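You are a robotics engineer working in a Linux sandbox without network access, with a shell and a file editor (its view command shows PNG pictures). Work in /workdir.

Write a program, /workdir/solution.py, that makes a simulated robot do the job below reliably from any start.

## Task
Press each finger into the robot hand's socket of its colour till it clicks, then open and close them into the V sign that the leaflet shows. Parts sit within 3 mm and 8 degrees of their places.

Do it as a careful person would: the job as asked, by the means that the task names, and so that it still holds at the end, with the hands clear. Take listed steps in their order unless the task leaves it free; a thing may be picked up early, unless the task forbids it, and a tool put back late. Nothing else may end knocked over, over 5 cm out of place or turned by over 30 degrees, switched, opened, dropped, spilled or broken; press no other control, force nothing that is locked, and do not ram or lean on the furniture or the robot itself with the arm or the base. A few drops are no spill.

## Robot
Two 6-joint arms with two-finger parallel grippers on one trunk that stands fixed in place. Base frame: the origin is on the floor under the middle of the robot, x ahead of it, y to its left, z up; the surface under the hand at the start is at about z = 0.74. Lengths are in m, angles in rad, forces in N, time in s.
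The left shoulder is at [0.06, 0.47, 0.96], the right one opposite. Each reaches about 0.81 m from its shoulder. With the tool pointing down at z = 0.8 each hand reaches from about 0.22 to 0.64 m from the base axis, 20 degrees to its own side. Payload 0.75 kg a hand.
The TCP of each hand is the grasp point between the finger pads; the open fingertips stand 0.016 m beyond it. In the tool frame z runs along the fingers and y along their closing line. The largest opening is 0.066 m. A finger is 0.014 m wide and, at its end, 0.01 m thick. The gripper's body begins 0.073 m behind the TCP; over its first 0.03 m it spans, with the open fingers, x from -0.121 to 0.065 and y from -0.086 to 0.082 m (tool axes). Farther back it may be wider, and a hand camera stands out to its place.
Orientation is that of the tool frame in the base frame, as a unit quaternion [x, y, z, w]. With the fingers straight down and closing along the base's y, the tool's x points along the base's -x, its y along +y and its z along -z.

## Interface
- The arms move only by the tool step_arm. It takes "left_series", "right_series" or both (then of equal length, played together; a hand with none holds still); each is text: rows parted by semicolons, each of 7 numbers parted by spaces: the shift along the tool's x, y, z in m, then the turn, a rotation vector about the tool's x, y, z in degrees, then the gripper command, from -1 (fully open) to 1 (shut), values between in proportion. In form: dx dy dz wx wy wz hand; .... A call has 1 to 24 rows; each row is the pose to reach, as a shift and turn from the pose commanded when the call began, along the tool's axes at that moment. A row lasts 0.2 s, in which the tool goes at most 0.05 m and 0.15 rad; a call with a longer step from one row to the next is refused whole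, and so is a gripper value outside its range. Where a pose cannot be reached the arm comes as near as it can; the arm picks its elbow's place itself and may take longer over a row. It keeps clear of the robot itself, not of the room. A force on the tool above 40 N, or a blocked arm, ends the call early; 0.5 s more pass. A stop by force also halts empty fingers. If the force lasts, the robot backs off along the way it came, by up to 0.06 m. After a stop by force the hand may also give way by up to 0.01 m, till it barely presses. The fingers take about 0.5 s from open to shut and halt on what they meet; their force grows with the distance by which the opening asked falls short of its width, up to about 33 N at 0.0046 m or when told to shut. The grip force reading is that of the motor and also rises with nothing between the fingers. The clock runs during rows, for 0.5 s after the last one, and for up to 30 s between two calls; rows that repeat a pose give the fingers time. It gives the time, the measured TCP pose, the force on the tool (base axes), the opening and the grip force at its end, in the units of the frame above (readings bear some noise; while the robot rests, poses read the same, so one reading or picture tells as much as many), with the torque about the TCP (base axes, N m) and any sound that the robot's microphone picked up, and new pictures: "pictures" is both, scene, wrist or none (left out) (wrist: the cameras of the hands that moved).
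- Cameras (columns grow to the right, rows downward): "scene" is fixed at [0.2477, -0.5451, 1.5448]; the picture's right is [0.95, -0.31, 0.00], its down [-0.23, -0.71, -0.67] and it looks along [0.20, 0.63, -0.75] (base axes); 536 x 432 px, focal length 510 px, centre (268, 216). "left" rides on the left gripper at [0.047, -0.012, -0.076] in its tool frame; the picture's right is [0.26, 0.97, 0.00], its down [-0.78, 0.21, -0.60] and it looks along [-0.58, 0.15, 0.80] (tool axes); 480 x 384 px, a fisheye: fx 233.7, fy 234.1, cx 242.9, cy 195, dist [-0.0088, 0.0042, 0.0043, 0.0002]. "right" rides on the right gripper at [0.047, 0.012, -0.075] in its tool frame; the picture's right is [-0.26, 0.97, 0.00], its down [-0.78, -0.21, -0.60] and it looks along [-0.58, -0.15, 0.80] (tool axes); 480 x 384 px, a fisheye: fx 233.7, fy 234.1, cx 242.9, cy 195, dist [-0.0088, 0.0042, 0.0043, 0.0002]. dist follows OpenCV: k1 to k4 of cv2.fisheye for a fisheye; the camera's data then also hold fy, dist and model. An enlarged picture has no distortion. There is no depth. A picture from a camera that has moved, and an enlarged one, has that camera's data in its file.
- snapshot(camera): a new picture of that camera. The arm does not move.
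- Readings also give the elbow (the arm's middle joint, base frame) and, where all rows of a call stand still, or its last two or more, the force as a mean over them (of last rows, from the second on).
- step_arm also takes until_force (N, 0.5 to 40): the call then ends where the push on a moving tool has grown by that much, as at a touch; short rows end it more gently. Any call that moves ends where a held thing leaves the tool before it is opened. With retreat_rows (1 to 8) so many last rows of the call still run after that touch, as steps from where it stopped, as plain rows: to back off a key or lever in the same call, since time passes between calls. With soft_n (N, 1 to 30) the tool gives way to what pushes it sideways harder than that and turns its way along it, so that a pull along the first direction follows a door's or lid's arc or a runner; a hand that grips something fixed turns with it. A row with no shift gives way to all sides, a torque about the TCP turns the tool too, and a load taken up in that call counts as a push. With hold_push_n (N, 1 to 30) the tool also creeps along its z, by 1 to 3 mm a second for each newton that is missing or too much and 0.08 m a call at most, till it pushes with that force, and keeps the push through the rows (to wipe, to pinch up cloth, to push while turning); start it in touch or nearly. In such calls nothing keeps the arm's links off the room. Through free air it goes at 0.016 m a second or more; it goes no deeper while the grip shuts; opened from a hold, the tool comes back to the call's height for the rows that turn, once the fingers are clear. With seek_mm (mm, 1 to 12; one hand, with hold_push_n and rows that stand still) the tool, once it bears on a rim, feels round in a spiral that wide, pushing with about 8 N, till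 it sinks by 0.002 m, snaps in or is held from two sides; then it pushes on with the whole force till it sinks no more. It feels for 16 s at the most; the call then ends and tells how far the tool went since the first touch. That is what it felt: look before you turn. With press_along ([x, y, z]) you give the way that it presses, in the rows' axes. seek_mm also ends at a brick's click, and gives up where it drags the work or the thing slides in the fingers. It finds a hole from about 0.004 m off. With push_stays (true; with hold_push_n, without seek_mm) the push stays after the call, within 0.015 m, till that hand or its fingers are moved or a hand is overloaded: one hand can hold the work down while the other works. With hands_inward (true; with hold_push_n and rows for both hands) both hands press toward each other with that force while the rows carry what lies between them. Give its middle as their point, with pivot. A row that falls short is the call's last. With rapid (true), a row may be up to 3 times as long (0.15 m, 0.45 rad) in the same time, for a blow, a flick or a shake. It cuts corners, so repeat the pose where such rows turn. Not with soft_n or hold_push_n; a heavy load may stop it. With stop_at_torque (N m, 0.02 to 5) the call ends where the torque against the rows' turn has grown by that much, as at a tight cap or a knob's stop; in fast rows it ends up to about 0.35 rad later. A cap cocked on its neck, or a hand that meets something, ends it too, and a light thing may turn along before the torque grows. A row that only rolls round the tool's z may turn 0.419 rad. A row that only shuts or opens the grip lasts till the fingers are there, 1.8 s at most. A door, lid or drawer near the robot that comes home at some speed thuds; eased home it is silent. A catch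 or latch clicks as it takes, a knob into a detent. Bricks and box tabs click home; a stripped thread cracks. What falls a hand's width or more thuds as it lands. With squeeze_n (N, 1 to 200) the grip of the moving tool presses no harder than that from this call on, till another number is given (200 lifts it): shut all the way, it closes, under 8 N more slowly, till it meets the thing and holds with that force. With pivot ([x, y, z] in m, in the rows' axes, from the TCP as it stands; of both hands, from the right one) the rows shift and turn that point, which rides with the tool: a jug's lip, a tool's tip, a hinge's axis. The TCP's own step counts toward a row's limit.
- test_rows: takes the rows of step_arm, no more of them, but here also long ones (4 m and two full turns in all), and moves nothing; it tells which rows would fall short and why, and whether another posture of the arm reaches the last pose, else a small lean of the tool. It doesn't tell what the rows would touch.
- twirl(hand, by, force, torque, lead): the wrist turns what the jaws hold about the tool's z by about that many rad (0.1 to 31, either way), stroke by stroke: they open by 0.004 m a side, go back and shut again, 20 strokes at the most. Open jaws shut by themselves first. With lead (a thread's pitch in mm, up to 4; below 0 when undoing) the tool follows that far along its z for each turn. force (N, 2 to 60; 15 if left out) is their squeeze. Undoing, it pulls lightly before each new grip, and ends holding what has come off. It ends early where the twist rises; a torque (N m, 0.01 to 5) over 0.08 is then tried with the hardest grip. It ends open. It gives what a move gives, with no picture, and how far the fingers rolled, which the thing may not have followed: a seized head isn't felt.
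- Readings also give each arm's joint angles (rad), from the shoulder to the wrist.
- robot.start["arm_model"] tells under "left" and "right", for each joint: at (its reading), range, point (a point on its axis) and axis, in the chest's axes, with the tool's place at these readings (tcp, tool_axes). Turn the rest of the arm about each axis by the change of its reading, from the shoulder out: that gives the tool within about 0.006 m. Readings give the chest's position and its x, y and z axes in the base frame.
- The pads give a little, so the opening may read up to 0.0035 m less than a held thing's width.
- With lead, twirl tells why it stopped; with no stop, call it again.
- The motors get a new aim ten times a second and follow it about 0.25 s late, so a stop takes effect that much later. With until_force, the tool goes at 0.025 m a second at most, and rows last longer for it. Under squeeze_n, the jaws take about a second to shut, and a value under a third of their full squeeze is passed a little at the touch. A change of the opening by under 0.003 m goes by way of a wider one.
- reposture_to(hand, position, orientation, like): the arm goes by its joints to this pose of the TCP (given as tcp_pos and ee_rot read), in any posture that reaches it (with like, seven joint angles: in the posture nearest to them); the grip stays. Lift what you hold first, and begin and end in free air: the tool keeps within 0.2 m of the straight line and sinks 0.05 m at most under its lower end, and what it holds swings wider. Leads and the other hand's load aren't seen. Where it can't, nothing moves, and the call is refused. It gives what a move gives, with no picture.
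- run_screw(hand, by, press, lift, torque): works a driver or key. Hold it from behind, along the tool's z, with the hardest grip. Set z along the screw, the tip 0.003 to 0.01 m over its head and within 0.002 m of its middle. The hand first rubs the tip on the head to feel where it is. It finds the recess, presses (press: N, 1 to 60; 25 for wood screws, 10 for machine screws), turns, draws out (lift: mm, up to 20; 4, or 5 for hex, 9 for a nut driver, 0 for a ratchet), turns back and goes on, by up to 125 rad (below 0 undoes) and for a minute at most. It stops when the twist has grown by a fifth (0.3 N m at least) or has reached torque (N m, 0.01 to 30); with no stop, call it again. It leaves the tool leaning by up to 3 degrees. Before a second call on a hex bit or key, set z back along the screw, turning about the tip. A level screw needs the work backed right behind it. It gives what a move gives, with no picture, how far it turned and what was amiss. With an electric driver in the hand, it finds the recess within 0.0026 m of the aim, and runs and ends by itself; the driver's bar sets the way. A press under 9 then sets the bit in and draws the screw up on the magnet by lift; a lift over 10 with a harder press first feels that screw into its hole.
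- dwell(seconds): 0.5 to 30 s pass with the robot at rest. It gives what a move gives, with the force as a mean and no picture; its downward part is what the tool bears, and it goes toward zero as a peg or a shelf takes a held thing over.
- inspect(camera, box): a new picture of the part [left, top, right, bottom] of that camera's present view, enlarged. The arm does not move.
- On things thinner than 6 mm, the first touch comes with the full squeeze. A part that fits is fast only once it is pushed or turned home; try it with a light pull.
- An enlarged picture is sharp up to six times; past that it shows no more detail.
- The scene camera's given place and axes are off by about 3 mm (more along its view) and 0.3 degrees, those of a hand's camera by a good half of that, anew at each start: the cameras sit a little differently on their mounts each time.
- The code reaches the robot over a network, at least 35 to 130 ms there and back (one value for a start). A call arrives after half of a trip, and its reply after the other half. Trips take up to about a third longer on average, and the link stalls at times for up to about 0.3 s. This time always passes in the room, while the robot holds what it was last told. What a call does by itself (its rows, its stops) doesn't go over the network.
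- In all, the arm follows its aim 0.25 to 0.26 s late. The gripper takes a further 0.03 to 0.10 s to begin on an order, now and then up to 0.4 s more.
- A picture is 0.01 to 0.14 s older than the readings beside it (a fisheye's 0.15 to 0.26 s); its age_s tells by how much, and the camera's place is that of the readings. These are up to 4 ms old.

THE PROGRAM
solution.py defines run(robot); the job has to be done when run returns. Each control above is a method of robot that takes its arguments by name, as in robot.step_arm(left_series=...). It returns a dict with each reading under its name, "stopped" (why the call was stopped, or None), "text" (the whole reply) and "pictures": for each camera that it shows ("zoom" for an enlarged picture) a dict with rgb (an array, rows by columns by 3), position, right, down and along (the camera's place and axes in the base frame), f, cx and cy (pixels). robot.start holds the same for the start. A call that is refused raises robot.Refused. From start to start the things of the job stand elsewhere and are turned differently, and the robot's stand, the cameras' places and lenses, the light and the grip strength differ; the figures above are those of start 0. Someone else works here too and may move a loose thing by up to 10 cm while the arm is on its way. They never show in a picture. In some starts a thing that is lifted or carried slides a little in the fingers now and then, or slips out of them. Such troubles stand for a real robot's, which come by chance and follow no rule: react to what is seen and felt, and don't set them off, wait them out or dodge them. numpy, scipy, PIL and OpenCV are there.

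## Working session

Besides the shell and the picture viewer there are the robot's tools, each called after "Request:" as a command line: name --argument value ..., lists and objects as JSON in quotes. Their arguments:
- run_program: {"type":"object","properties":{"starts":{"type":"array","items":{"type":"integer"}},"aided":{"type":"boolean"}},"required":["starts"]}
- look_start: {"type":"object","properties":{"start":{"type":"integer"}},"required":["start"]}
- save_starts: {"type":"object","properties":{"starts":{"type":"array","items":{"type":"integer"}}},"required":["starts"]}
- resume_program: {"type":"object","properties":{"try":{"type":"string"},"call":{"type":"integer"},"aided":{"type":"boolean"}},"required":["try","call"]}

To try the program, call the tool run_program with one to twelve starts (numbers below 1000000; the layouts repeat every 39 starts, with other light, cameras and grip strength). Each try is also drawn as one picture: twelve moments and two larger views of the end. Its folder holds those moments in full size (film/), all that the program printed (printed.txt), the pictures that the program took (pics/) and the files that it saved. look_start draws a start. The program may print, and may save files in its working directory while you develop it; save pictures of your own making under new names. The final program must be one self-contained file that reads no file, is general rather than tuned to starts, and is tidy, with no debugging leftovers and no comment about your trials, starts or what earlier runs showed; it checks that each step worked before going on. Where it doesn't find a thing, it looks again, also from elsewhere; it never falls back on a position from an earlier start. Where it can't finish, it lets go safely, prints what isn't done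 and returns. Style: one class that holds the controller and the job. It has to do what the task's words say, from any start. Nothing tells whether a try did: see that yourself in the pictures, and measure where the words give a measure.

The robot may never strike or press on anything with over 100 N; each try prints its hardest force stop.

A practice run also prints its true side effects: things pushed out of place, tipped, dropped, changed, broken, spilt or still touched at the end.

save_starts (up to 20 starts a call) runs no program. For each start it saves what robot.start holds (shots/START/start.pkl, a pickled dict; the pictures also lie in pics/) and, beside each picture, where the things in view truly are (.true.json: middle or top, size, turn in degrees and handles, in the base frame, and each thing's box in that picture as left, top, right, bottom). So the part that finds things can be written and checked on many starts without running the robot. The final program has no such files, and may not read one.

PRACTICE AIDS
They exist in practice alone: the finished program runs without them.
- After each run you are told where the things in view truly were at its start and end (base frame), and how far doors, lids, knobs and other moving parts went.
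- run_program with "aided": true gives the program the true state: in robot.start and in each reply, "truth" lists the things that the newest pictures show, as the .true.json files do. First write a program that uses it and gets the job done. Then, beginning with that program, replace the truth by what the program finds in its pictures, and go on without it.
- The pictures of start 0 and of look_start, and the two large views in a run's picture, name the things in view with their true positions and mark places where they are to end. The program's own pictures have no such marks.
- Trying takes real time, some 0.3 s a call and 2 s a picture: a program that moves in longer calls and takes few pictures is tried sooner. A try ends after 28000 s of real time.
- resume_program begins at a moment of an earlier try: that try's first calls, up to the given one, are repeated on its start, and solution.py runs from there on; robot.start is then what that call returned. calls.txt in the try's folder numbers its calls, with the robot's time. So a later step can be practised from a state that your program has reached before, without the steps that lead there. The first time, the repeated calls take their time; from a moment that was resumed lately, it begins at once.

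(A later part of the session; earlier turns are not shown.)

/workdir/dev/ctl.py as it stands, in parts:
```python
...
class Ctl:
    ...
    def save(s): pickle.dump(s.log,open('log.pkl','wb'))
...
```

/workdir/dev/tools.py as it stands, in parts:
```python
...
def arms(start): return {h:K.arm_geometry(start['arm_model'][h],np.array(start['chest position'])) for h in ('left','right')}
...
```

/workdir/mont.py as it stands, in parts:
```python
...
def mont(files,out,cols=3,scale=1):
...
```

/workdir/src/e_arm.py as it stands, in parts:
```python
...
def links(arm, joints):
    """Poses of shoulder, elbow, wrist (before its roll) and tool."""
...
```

```bash
cd /workdir; cat dev/aid.py dev/off.py dev/layouts.py tr.sh ts.sh mont.py; cat tmp/t9.py tmp/db2.py tmp/st.py
```

```text
"dev wrapper: tracing, overlays, truth"
import glob as _g, sys, os, pickle, time, traceback, linecache
sys.path.insert(0,'/workdir/dev'); sys.path.insert(0,'/workdir')
_src=''.join(open(f).read() for f in sorted(_g.glob('/workdir/src/*.py')))
linecache.cache['SOL']=(len(_src),None,_src.splitlines(True),'SOL')
exec(compile(_src,'SOL','exec'))
np.set_printoptions(precision=4, suppress=True, linewidth=250)
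def pr(T): return '(%s mm, %s deg)'%(np.round(T[:3,3]*1000,1),np.round(np.degrees(turn_of(T)),1))
def overlay(pic,scene,blockers=(),scale=1.25):
    e=visible_edges(pic,scene,blockers,most=3000); im=cv2.resize(pic['rgb'],None,fx=scale,fy=scale,interpolation=cv2.INTER_CUBIC)
    for p,n,c,r in zip(e.pixel,e.normal,e.channel,e.rise):
        q=(p+0.5)*scale-0.5; t=np.array([n[1],-n[0]])*1.2
        col=(0,255,255) if c!=WHITE else ((255,0,255) if r==0 else (0,255,0))
        cv2.line(im,tuple(np.round((q-t)*16).astype(int)),tuple(np.round((q+t)*16).astype(int)),col,1,cv2.LINE_AA,4)
    return im
def tilt(T): return int(round(np.degrees(np.arccos(np.clip(-T[2,2],-1,1)))))
def stilt(g):
    z=g.T[:3,2]; return int(round(np.degrees(np.arctan2(z[1] if abs(g.T[0,1])>0.7 else -z[0],-z[2]))))
def gs(o): return '%s%s%d%s%d'%(o.side[0].upper(),o.grip.kind[0],o.grip.part,'x' if o.grip.sideways else 'y',stilt(o.grip))
def ps(p):
    if p is None: return 'NONE'
    out=gs(p.start); n=p.next
    while n is not None: out+='>'+gs(n); n=getattr(n,'next',None)
    return '%.1f %s'%(p.total,out)
def ss(j,o):
    if not o: return 'NONE'
    T=inv(j.frames['hand'])@o.poses[5]; z=-T[:3,2]
    return '%.1f %s t%d@%d%s %s%d %s'%(o.total,o.side[0].upper(),tilt(T),np.degrees(np.arctan2(z[1],z[0])),{SHUT:'s',OPEN:'',WIDE:'w'}[o.opening],'push' if o.family.away else 'pinch'+'yx'[int(abs(T[0,1])>0.7)],o.family.part,','.join('%d'%x for x in o.family.goal))
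WORD=dict(blue='little finger',red='index finger',green='ring finger',yellow='long finger',orange='thumb')
LOG=open('trace.txt','w') if os.getcwd()!='/workdir' else sys.stdout
def log(*a): print(*a,file=LOG,flush=True)
class Spy:
    "counts calls, keeps truth"
    def __init__(s,robot):
        s.r=robot; s.start=robot.start; s.Refused=getattr(robot,'Refused',Exception); s.n=0; s.truth={}; s.note(robot.start)
    def note(s,r):
        for t in r.get('truth',[]) or []: s.truth[t['name']]=t
    def __getattr__(s,name):
        def f(**k):
            r=getattr(s.r,name)(**k); s.n+=1; s.note(r)
            extra=[l[:230] for l in r['text'].split('\n') if not l.startswith(('left_','right_','clock','chest','truth','right joints','left joints','stops so')) and 'f, cx and cy' not in l and l.strip()]
            if name=='step_arm':
                h='left' if 'left_series' in k else 'right'
                log('  #%d t=%.0f %s rows %d p'%(s.n,r['clock'],h[0].upper(),k[h+'_series'].count(';')+1),np.array(r[h+'_tcp_pos']),'F',r[h+'_force'],'w %.1f'%(r[h+'_grip_width']*1000),'ff',r[h+'_finger_force'],*extra)
            elif extra: log('  #%d'%s.n,name,*extra)
            return r
        return f
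def traced(cls,names):
    for n in names:
        def wrap(n=n,f=getattr(cls,n)):
            def g(s,*a,**k):
                log('>',n,*[x for x in a if isinstance(x,(str,int,float))],'[call %d]'%s.robot.n); s.dump(); return f(s,*a,**k)
            return g
        if hasattr(cls,n): setattr(cls,n,wrap())
class Dev(Job):
    nov=0
    def dump(s):
        if os.getcwd()=='/workdir': return
        d={k:v for k,v in s.__dict__.items() if k!='robot'}; d['now']={k:v for k,v in s.now.items() if k not in('pictures','truth')}
        d['lenses']={k:{**{a:b for a,b in p.items() if a!='gradients'},'rgb':np.zeros(p['rgb'].shape[:2]+(0,))} for k,p in s.lenses.items()}
        f='st%04d.pkl'%s.robot.n
        if not os.path.exists(f): pickle.dump((d,s.robot.truth),open(f,'wb'))
    def match(s,pictures,focus,loose,search=False):
        s.nov+=1
        pickle.dump(dict(pictures=[{k:v for k,v in p.items() if k!='gradients'} for p in pictures],focus=focus,loose=loose,search=search,frames=s.frames,fingers=s.fingers,now={k:v for k,v in s.now.items() if k not in('pictures','truth')},truth=s.robot.truth,opening=s.opening,belief=s.belief,mounts=s.mounts,arms=s.arms),open('lk%03d.pkl'%s.nov,'wb'))
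        t=time.time(); r=Job.match(s,pictures,focus,loose,search)
        cv2.imwrite('ov%03d.jpg'%s.nov,show(r)[...,::-1],[cv2.IMWRITE_JPEG_QUALITY,88])
        log('  ov%03d'%s.nov,''.join(p['eye'][0].upper() for p in pictures),'+'.join(loose),'S'*search,'share %.2f n %d'%(r.share,r.found.sum()),*['%s %.2f'%(n[:3],r.shares[n]) for n in loose if n in FINGERS],'x',' '.join('%.1f'%v for v in (r.x*r.spread)[r.spread>0]),'| err',' '.join('%.1f'%v for v in (r.error*r.spread)[r.spread>0]),'%.1fs'%(time.time()-t))
        return r
    def look(s,eyes,focus,loose,search=False):
        r=Job.look(s,eyes,focus,loose,search); side=eyes[0]
        for n in loose:
            if n in STANDS and 'printed robot hand' in s.robot.truth:
                t=s.robot.truth['printed robot hand' if n=='hand' else 'finger holder']; T=shift(*t['centre'][:2],TABLE+STANDS[n][2])@spin(Z,t['yaw'])@shift(y=-0.008*(n=='holder'))
                E=inv(s.tool(side))@T@inv(s.frames[n])@s.tool(side)
                if search and side not in loose: log('       toolerr',side,pr(E),'q',s.joints(side).round(2))
            if n in FINGERS:
                t=[s.robot.truth.get(WORD[n]+x,{}).get('now') for x in(' link',' tip')]
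                log('      ',n,s.fingers[n].on,'bends',s.fingers[n].bends.round(1),'true',t,*(['seat',pr(s.offset(n)),'peg',(carry(s.offset(n),-14*MM*Z)/MM).round(1),'T',s.true_off(n)] if 'hand' in loose and s.fingers[n].on in SIDES else []))
        return r
    def true_off(s,n):
        H,t=s.robot.truth['printed robot hand'],s.robot.truth.get(WORD[n]+(' link' if n!='orange' else ' tip'))
        return t and ((carry(inv(shift(*H['centre'][:2],0.896)@spin(Z,H['yaw'])@FINGERS[n].socket),t['pivot'])-18*MM*Z)/MM).round(0)
    def learn(s,side,name,focus):
        Job.learn(s,side,name,focus); log('       learnt',side,(s.belief[BELIEF[side]]/DEG).round(1),name,(s.belief[BELIEF[name]]/[MM,MM,DEG]).round(1))
    def send(s,side,aims,**k):
        q0,l0=s.joints(side),s.lead[side].copy()
        try: Job.send(s,side,aims,**k)
        finally: pickle.dump((side,q0,l0,np.array(aims),s.joints(side),s.now[side+'_force'],s.robot.n,k),open('sends.pkl','ab'))
    def fetch_plan(s,name,starts,choices):
        t=time.time(); p=Job.fetch_plan(s,name,starts,choices); log('plan',name,ps(p),'%.0fs'%(time.time()-t)); return p
    def stroke_plan(s,name,families):
        t=time.time(); p=Job.stroke_plan(s,name,families); log('plan',name,s.fingers[name].bends.round(0),ss(s,p),'%.0fs'%(time.time()-t)); return p
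    def from_truth(s):
        for side in SIDES:
            s.send(side,[s.joints(side)])
        th=s.robot.truth
        if 'printed robot hand' not in th or 'printed thumb' not in th: s.robot.snapshot(camera='scene')
        H=th['printed robot hand']; T=th['printed thumb']
        s.believe('hand',shift(*H['centre'][:2],0.896)@spin(Z,H['yaw']),4,1.5); s.believe('holder',shift(*T['centre'][:2],0.776)@spin(Z,T['yaw']),4,1.5)
        log('mounts',[pr(inv(s.reading(h))@s.reading(h)@s.mounts[h]) for h in SIDES])
        for n,f in FINGERS.items():
            c=n in('blue','yellow')
            s.fingers[n]=SimpleNamespace(on='holder',T=f.slot@spin(X,3*c),bends=np.full(len(f.lengths),85.*c))
        s.fence_in()
traced(Dev,['travel','withdraw','park','come_near','home_in','take','check_hold','let_go','pick','pass_on','set_in','press','release','stroke','pose_finger','watch'])

def replay(run,n):
    import glob
    d=pickle.load(open(sorted(glob.glob('/workdir/runs/%s*/lk%03d.pkl'%(run,n)))[0],'rb'))
    j=Job.__new__(Job); j.frames,j.fingers,j.now,j.opening=d['frames'],d['fingers'],d['now'],d['opening']; j.belief,j.mounts,j.arms=d['belief'],d['mounts'],d['arms']
    return j,SimpleNamespace(**d)
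def show(r):
    ims=[overlay(v.picture,v.build(r.x),v.blockers(r.x)) for v in r.views]; h=max(i.shape[0] for i in ims)
    return np.hstack([np.pad(i,((0,h-len(i)),(0,0),(0,0))) for i in ims])
def restore(run,n,robot=None):
    import glob
    d,truth=pickle.load(open(sorted(glob.glob('/workdir/runs/%s*/st%04d.pkl'%(run,n)))[0],'rb'))
    j=Dev.__new__(Dev); j.__dict__.update(d); j.robot=Spy(robot) if robot else SimpleNamespace(); j.robot.n=n; j.robot.truth={**truth,**getattr(j.robot,'truth',{})}; j.nov=0
    return j
"offline world from truth"
import sys; sys.path.insert(0,'/workdir/dev')
from aid import *
from layouts import layout
from mont import mont
def truth_frames(th):
    H=th['printed robot hand']; T=th['printed thumb']
    return shift(*H['centre'][:2],0.896)@spin(Z,H['yaw']), shift(*T['centre'][:2],0.776)@spin(Z,T['yaw'])
def world(s,cls=Job):
    j=cls(SimpleNamespace(start=pickle.load(open(f'/workdir/shots/{s}/start.pkl','rb')),n=0))
    for n,T in zip(STANDS,truth_frames(layout(s))): j.believe(n,T,4,1.5)
    for n,f in FINGERS.items():
        c=n in('blue','yellow')
        j.fingers[n]=SimpleNamespace(on='holder',T=f.slot@spin(X,3*c),bends=np.full(len(f.lengths),85.*c))
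    j.fence_in(); return j
import json,glob,numpy as np
def layout(s):
    th={}
    for f in glob.glob(f'/workdir/shots/{s}/pics/*.true.json'):
        for t in json.load(open(f))['things']: th[t['name']]=t
    return th
if __name__=='__main__':
  for s in range(39):
    th=layout(s); H=th.get('printed robot hand')
    if H is None: print(s,'no hand'); continue
    out=[]
    for y in (0.47,-0.47):
        v=np.array([0.06,y])-H['centre'][:2]; az=(np.degrees(np.arctan2(v[1],v[0]))-H['yaw']+180)%360-180
        out.append('%.3f az %4d'%(np.linalg.norm(v),az))
    T=th.get('printed thumb')
    print('%2d'%s,H['centre'][:2],'yaw %4d'%H['yaw'],'| L',out[0],'| R',out[1],'| rack',T and (T['centre'][:2],T['yaw']))
#!/bin/bash
# tr.sh RUN [from-regex]: compact trace
d=$(ls -d /workdir/runs/$1* | head -1)
grep -v '^  #.*rows.*ff [0-9.-]*$' $d/trace.txt | grep -v '^> \(travel\|park\|withdraw\|home_in\|come_near\)' | sed 's/ | err.*$//' | grep -v '^ *~*^*~*$\|aid.py\|log(' | cut -c1-${W:-200}
#!/bin/bash
# stroke summary
./tr.sh $1 | grep '^plan\|bends\|reach\|Setback\|heard\|stopped\|learnt' | sed 's/ seat.*//; s/^ *//' | awk '/^reach/{printf "  %s/%s/%s\n",$2,$4,$6; next} /bends/{sub(/^.*bends /,""); printf "%s%s", (last?"\n":""), $0; last=0; b=1; printf " ; "; next} {print "\n" $0}' | grep -v '^$' | sed 's/true //g; s/  */ /g' | cut -c1-${W:-260}
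import sys, numpy as np
from PIL import Image
def mont(files,out,cols=3,scale=1):
    ims=[np.array(Image.open(f).convert('RGB')) if isinstance(f,str) else f for f in files]
    H=max(i.shape[0] for i in ims); W=max(i.shape[1] for i in ims)
    rows=(len(ims)+cols-1)//cols
    M=np.zeros((rows*H,cols*W,3),np.uint8)
    for k,i in enumerate(ims):
        M[k//cols*H:k//cols*H+i.shape[0],k%cols*W:k%cols*W+i.shape[1]]=i
    im=Image.fromarray(M)
    if scale!=1: im=im.resize((int(im.width*scale),int(im.height*scale)),Image.LANCZOS)
    im.save(out)
if __name__=='__main__':
    mont(sys.argv[3:],sys.argv[1],int(sys.argv[2]))
import sys; sys.path.insert(0,'/workdir/dev')
from off import *
for s in eval(sys.argv[1]):
    j=world(s); out=[]; t=time.time()
    for n in FINGERS: j.fingers[n].on='hand'; j.fingers[n].T=FINGERS[n].socket
    for n in SIGN:
        f=j.fingers[n]
        for _ in range(9):
            if np.abs(f.bends-SIGN[n]).max()<SLACK: break
            F=strokes(n,f.bends); p=j.stroke_plan(n,F); out.append(ss(j,p).replace('pinch','n').replace('push','u')); f.bends=p.family.goal if p else F[0].goal
    print('%2d'%s,'|'.join(out),'%.0fs'%(time.time()-t),flush=True)
import sys; sys.path.insert(0,'/workdir/tmp')
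from db import *
run,a,b=sys.argv[1],int(sys.argv[2]),int(sys.argv[3])
S=load(run); j=restore(run,int(sorted(glob.glob('/workdir/runs/%s*/st*.pkl'%run))[0][-8:-4]))
for sd,q0,l0,aims,q1,F,n,k in S:
    if a<=n<=b:
        lo,hi=dead_band(j.arms[sd],q1)
        print(n,sd[0],len(aims),' | '.join('%6.1f %6.1f L%5.1f'%x for x in zip((aims[-1]-q0-l0)*1000,(q1-q0)*1000,(aims[-1]-q1-(lo+hi)/2)*1000)))
print('half',(hi-lo)/2*1000)
import sys; sys.path.insert(0,'/workdir/dev')
from aid import *
arm,out=pickle.load(open('/workdir/runs/025_start3/stair.pkl','rb'))
a0=out[0][2]; T0=links(arm,a0)[-1]; r0=out[0][4]-out[0][3]
for k,(d,rows,aim,q,raw,F) in enumerate(out):
    if k%1: continue
    A,T=links(arm,aim)[-1],links(arm,q)[-1]
    print('%3d'%k,' '.join('%5.1f'%v for v in (A-T0)[:3,3]*1000),'|',' '.join('%5.1f'%v for v in (T-A)[:3,3]*1000),'|',' '.join('%4.0f'%v for v in (q-a0)*1000),'| lead',' '.join('%4.0f'%v for v in (aim-q)*1000),'| raw',' '.join('%3.0f'%v for v in (raw-q-r0)*1000)) if k<56 or k>=86 else None
```

```bash
cd /workdir; cat tmp/db.py | head -30; ls runs | tail -12; cat > tmp/db3.py <<'E'
import sys; sys.path.insert(0,'/workdir/dev')
from aid import *
import glob
def load(f):
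    out=[]
    with open(f,'rb') as h:
        while True:
            try: out.append(pickle.load(h))
            except EOFError: return out
rows=[]
for d in sorted(glob.glob('/workdir/runs/02[2-4]*')):
    if not os.path.exists(d+'/sends.pkl'): continue
    S=load(d+'/sends.pkl'); arms=pickle.load(open(sorted(glob.glob(d+'/st*.pkl'))[0],'rb'))[0]['arms']
    for side in SIDES:
        G=np.zeros(6); last=[None]*6; res=[[] for _ in range(6)]
        for sd,q0,l0,aims,q1,F,n,k in S:
            if sd!=side: continue
            G=G+(aims[-1]-q0-l0)-(q1-q0); path=np.vstack([q0+l0,aims]); dd=np.diff(path,axis=0)
            if np.abs(q1-q0).max()>0.25 or 'squeeze_n' in k: last=[None]*6; continue
            for j in range(6):
                s=np.sign(q1[j]-q0[j])
                if abs(q1[j]-q0[j])>0.003 and (dd[:,j]*s>-5e-4).all():
                    if last[j] and last[j][0]==-s:
                        h=s*(G[j]-last[j][1])/2*1000; res[j].append(h); w=links(arms[side],q1)
                        rows.append((int(d[14:17]),side=='left',j,h,np.hypot(*(w[2][:3,3]-arms[side].shoulder)[:2]),np.hypot(*(w[2]-w[1])[:2,3]),np.hypot(*w[3][:2,2]),s))
                    last[j]=(s,G[j])
        print(d[-12:],side[0],' | '.join('%3d %4.1f %4.1f %4.1f'%(len(r),*np.percentile(r,[25,50,75])) if r else '-' for r in res))
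np.save('/workdir/tmp/bands.npy',np.array(rows))
R=np.array(rows)
for j,c in ((1,4),(2,5),(4,6),(3,6),(5,6),(0,4)):
    r=R[R[:,2]==j]; e=np.percentile(r[:,c],[0,20,40,60,80,100])
    print('q%d'%(j+1),' | '.join('%.2f: %.1f±%.1f'%(np.median(r[m,c]),np.median(r[m,3]),1.5*np.median(np.abs(r[m,3]-np.median(r[m,3])))) for a,b in zip(e,e[1:]) for m in [(r[:,c]>=a)&(r[:,c]<=b)]))
E
python3 tmp/db3.py
```

```text
import sys; sys.path.insert(0,'/workdir/dev')
from aid import *
import glob
def load(run):
    f=open(glob.glob('/workdir/runs/%s*/sends.pkl'%run)[0],'rb'); out=[]
    while True:
        try: out.append(pickle.load(f))
        except EOFError: return out
if __name__=='__main__':
  for run in sys.argv[1:]:
    S=load(run); j=restore(run,int(sorted(glob.glob('/workdir/runs/%s*/st*.pkl'%run))[0][-8:-4]))
    for side in SIDES:
        arm=j.arms[side]; R=[[[],[]] for _ in range(6)]
        for sd,q0,l0,aims,q1,F,n,k in S:
            if sd!=side or k or len(aims)<2: continue
            A=np.vstack([q0+l0,aims]); lo,hi=dead_band(arm,q1); lead=aims[-1]-q1
            for i in range(6):
                d=np.diff(A[:,i]); 
                if abs(q1[i]-q0[i])>0.004 and (np.all(d>=-1e-9) or np.all(d<=1e-9)):
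                    up=q1[i]>q0[i]; R[i][int(up)].append(((lead[i]-(hi if up else lo)[i])*1000,abs(q1[i]-q0[i])))
        print(run,side)
        for nm,sel in(('small',lambda m:m<0.03),('large',lambda m:m>=0.03)):
            print('  ',nm,' | '.join(' '.join('%5.1f±%3.1f'%(np.median(v),1.48*np.median(np.abs(v-np.median(v)))) if len(v) else '    -    ' for r in R[i] for v in [np.array([a for a,m in r if sel(m)])]) for i in range(6)))
019_start20
019_start3
020_start20
021_start1
021_start3
022_start1
023_start1
024_start1
024_start2
024_start20
024_start3
025_start3
s/022_start1 l  11  1.2  1.4  3.3 |  12 17.1 18.3 19.0 |  27  2.5  4.7  7.0 |  20 -0.5  1.6  2.9 |  16 -0.3  1.2  2.5 |  26  0.0  1.5  3.2
s/022_start1 r - | - | - | - | - | -
s/023_start1 l   8  2.2  2.7  3.2 |  16 18.4 18.9 19.4 |  16  1.9  3.6  5.1 |  16  0.0  2.0  4.1 |  17 -1.4  0.3  1.8 |  19 -0.0  0.8  3.4
s/023_start1 r - |   2 20.5 21.0 21.5 |   2  6.8  6.8  6.8 |   4 -2.7 -0.8  1.0 |   5 -0.4  1.1  6.7 |   4  0.1  0.8  1.5
s/024_start1 l   9  1.8  2.3  3.2 |  21 17.2 17.8 19.0 |  22  2.8  4.1  5.9 |  21 -0.6  0.5  2.1 |  20 -0.2  1.1  2.6 |  19 -1.0  1.4  3.6
s/024_start1 r   5 -0.7  1.1  1.1 |  17 16.9 18.0 19.1 |  19  3.6  5.9  7.4 |  24 -2.3 -0.5  1.2 |  20  0.2  0.9  1.7 |  21 -2.9  0.2  2.1
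s/024_start2 l  14  1.1  2.1  2.9 |  19 19.4 20.3 21.4 |  30  5.4  6.6  8.4 |  30 -0.7  1.1  3.0 |  37  0.6  0.9  2.3 |  39 -0.0  1.5  3.5
s/024_start2 r   5  2.1  2.4  2.7 |   6 19.4 20.2 20.8 |  12  2.6  3.6  5.2 |   5 -0.9  1.5  1.7 |   7 -0.5  0.4  2.7 |  16 -1.4 -0.8  0.4
/024_start20 l - | - | - | - | - | -
/024_start20 r   3  0.9  1.0  1.2 |   3 16.8 21.6 21.7 |   8  4.9  6.0  9.1 |   6  0.0  0.2  5.6 |  11 -0.8  1.0  1.3 |  12 -1.1  0.6  3.5
s/024_start3 l   3  1.7  2.1  2.6 |   8 16.7 17.7 18.3 |   4  4.6  5.6  6.7 |  16 -2.1  1.0  3.1 |  14 -0.1  1.0  3.3 |  12 -3.0  0.9  2.7
s/024_start3 r   6  0.3  0.8  1.7 |   3 20.4 20.8 22.0 |  14  2.3  4.3  5.9 |  15 -0.7 -0.4  1.0 |  13  0.5  4.3  5.8 |  15 -0.5  0.1  2.7
q2 0.44: 17.9±1.5 | 0.48: 18.6±1.3 | 0.49: 18.9±1.6 | 0.51: 19.4±1.7 | 0.55: 19.4±3.2
q3 0.21: 5.5±2.2 | 0.26: 3.8±2.9 | 0.29: 5.5±3.0 | 0.30: 4.9±2.6 | 0.30: 6.1±4.2
q5 0.32: 0.5±1.4 | 0.41: 0.6±2.3 | 0.60: 1.0±3.2 | 0.77: 1.7±1.8 | 0.95: 1.2±2.0
q4 0.31: 0.2±1.6 | 0.39: 0.6±2.3 | 0.58: 1.0±2.5 | 0.75: 0.5±2.9 | 0.94: 1.2±3.0
q6 0.32: 1.6±2.7 | 0.42: 1.2±2.0 | 0.60: 0.8±2.8 | 0.76: -0.5±2.8 | 0.95: 1.0±2.4
q1 0.38: 1.4±0.9 | 0.45: 2.2±1.3 | 0.47: 2.2±1.9 | 0.49: 2.3±1.4 | 0.51: 1.8±1.3
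```

```bash
cd /workdir; for d in runs/024*; do echo $d $(stat -c %y $d/st0002.pkl $d/trace.txt $d/calls.txt 2>/dev/null | cut -c12-19) $(grep -c '^  ov' $d/trace.txt) $(grep '^  ov' $d/trace.txt | awk '{s+=$NF} END{print s}') $(grep '^plan' $d/trace.txt | awk '{s+=$NF} END{print s}'); done; du -sh runs; df -h /workdir | tail -1; python3 dev/layouts.py; python3 - <<'E'
import pickle,numpy as np
P=[]
for s in range(39):
    d=pickle.load(open(f'/workdir/shots/{s}/start.pkl','rb')); P.append([*d['left_tcp_pos'],*d['right_tcp_pos'],*d['pictures']['scene']['position'],*d['pictures']['scene']['along'],d['pictures']['scene']['f']])
P=np.array(P); print(P.min(0).round(2)); print(P.max(0).round(2))
E
```

```text
runs/024_start1 13:13:36 13:40:44 00:00:00 251 241.4 34
runs/024_start2 13:13:11 13:47:49 00:00:00 332 323.7 83
runs/024_start20 13:13:08 13:18:27 00:00:00 35 25.2 1
runs/024_start3 13:13:21 13:30:52 00:00:00 156 177.1 10
3.6G	runs
/dev/vda        252G  5.1G   77G   7% /
 0 [0.438, 0.141] yaw   -3 | L 0.501 az  141 | R 0.718 az -118 | rack ([0.475, -0.169], -56.0)
 1 [0.484, 0.108] yaw  -66 | L 0.558 az -154 | R 0.717 az  -60 | rack ([0.537, -0.15], -84.0)
 2 [0.438, 0.132] yaw  101 | L 0.507 az   37 | R 0.711 az  136 | rack ([0.503, -0.203], -51.0)
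 3 [0.354, 0.136] yaw  -18 | L 0.445 az  149 | R 0.674 az  -97 | rack ([0.456, -0.167], -125.0)
 4 [0.308, -0.009] yaw   90 | L 0.539 az   27 | R 0.523 az  151 | rack ([0.476, -0.199], -104.0)
 5 [0.413, 0.133] yaw   56 | L 0.488 az   80 | R 0.699 az -176 | rack ([0.435, -0.176], -98.0)
 6 [0.344, 0.102] yaw  111 | L 0.465 az   16 | R 0.639 az  132 | rack ([0.356, -0.215], -96.0)
 7 [0.39, 0.074] yaw -147 | L 0.515 az  -83 | R 0.636 az   25 | rack ([0.368, -0.192], -86.0)
 8 [0.37, 0.096] yaw  -31 | L 0.486 az  160 | R 0.645 az  -87 | rack ([0.314, -0.193], -82.0)
 9 [0.469, 0.207] yaw  -54 | L 0.486 az -158 | R 0.791 az  -67 | rack ([0.442, -0.091], -57.0)
10 [0.366, 0.049] yaw   97 | L 0.520 az   29 | R 0.602 az  142 | rack ([0.318, -0.2], -81.0)
11 [0.305, 0.201] yaw   83 | L 0.364 az   49 | R 0.714 az  166 | rack ([0.425, -0.077], -86.0)
12 [0.463, 0.143] yaw -166 | L 0.519 az  -53 | R 0.734 az   42 | rack ([0.378, -0.068], -117.0)
13 [0.495, 0.115] yaw   18 | L 0.561 az  122 | R 0.729 az -144 | rack ([0.395, -0.112], -94.0)
14 [0.456, 0.012] yaw  -35 | L 0.605 az  165 | R 0.624 az  -94 | rack ([0.403, -0.256], -119.0)
15 [0.562, 0.018] yaw   80 | L 0.676 az   58 | R 0.700 az  144 | rack ([0.332, -0.184], -90.0)
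16 [0.473, 0.181] yaw  103 | L 0.504 az   42 | R 0.771 az  134 | rack ([0.351, -0.081], -87.0)
17 [0.516, 0.181] yaw    8 | L 0.540 az  139 | R 0.795 az -133 | rack ([0.543, -0.165], -67.0)
18 [0.354, -0.066] yaw   90 | L 0.611 az   28 | R 0.500 az  143 | rack ([0.474, -0.164], -99.0)
19 [0.482, 0.134] yaw  129 | L 0.539 az   12 | R 0.737 az  106 | rack ([0.393, -0.104], -92.0)
20 [0.4, 0.079] yaw  -19 | L 0.518 az  150 | R 0.646 az -102 | rack ([0.343, -0.179], -66.0)
21 [0.436, 0.13] yaw  -96 | L 0.507 az -126 | R 0.708 az  -26 | rack ([0.467, -0.104], -77.0)
22 [0.338, 0.065] yaw  -27 | L 0.491 az  151 | R 0.603 az  -90 | rack ([0.394, -0.189], -119.0)
23 [0.437, 0.122] yaw -172 | L 0.513 az  -50 | R 0.702 az   49 | rack ([0.344, -0.125], -84.0)
24 [0.359, 0.1] yaw   84 | L 0.476 az   44 | R 0.644 az  158 | rack ([0.385, -0.114], -114.0)
25 [0.347, 0.121] yaw  169 | L 0.452 az  -39 | R 0.657 az   75 | rack ([0.423, -0.154], -98.0)
26 [0.363, 0.129] yaw   10 | L 0.456 az  121 | R 0.671 az -126 | rack ([0.441, -0.166], -97.0)
27 [0.391, 0.064] yaw -145 | L 0.524 az  -85 | R 0.628 az   23 | rack ([0.504, -0.204], -89.0)
28 [0.367, 0.071] yaw  -32 | L 0.503 az  159 | R 0.622 az  -87 | rack ([0.51, -0.261], -61.0)
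29 [0.434, 0.047] yaw  -17 | L 0.565 az  148 | R 0.638 az -108 | rack ([0.384, -0.212], -104.0)
30 [0.418, 0.193] yaw   26 | L 0.453 az  116 | R 0.753 az -144 | rack ([0.432, -0.165], -63.0)
31 [0.446, 0.124] yaw  154 | L 0.518 az  -15 | R 0.708 az   82 | rack ([0.487, -0.135], -103.0)
32 [0.424, 0.028] yaw   37 | L 0.573 az   92 | R 0.617 az -163 | rack ([0.329, -0.266], -87.0)
33 [0.439, 0.223] yaw  151 | L 0.452 az   -4 | R 0.790 az   90 | rack ([0.451, -0.094], -112.0)
34 [0.426, 0.18] yaw -109 | L 0.467 az -109 | R 0.746 az  -10 | rack ([0.4, -0.17], -114.0)
35 [0.399, 0.103] yaw -115 | L 0.500 az -112 | R 0.666 az   -5 | rack ([0.446, -0.149], -78.0)
36 [0.373, 0.103] yaw  174 | L 0.482 az  -43 | R 0.653 az   67 | rack ([0.535, -0.151], -72.0)
37 [0.511, 0.199] yaw -108 | L 0.526 az -103 | R 0.807 az  -15 | rack ([0.426, -0.087], -114.0)
38 [0.568, -0.089] yaw   89 | L 0.755 az   43 | R 0.635 az  127 | rack ([0.347, -0.15], -80.0)
[ 2.700e-01  2.000e-02  1.000e+00  2.600e-01 -7.200e-01  9.900e-01
 -3.500e-01 -8.600e-01  1.130e+00  1.000e-01 -8.100e-01 -9.900e-01
  4.396e+02]
[ 3.800e-01  2.500e-01  1.100e+00  4.400e-01 -7.000e-02  1.120e+00
  3.300e-01  7.300e-01  2.200e+00  5.400e-01  9.600e-01 -2.700e-01
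  5.935e+02]
```

```bash
cd /workdir; python3 - <<'E'
import pickle,numpy as np,cv2
from mont import mont
ims=[]
for s in range(39):
    d=pickle.load(open(f'/workdir/shots/{s}/start.pkl','rb')); im=cv2.resize(d['pictures']['scene']['rgb'],(322,259),interpolation=cv2.INTER_AREA); cv2.putText(im,str(s),(4,18),0,0.6,(255,0,255),2); ims.append(im)
mont(ims[:20],'tmp/sc1.png',5); mont(ims[20:],'tmp/sc2.png',5)
ims=[]
for s in range(0,20,2):
    d=pickle.load(open(f'/workdir/shots/{s}/start.pkl','rb'))
    for c in('left','right'):
        im=cv2.resize(d['pictures'][c]['rgb'],(400,320),interpolation=cv2.INTER_AREA); cv2.putText(im,str(s)+c[0],(4,18),0,0.6,(255,0,255),2); ims.append(im)
mont(ims[:16],'tmp/wr1.png',4)
E
```

```text
(no output)
```

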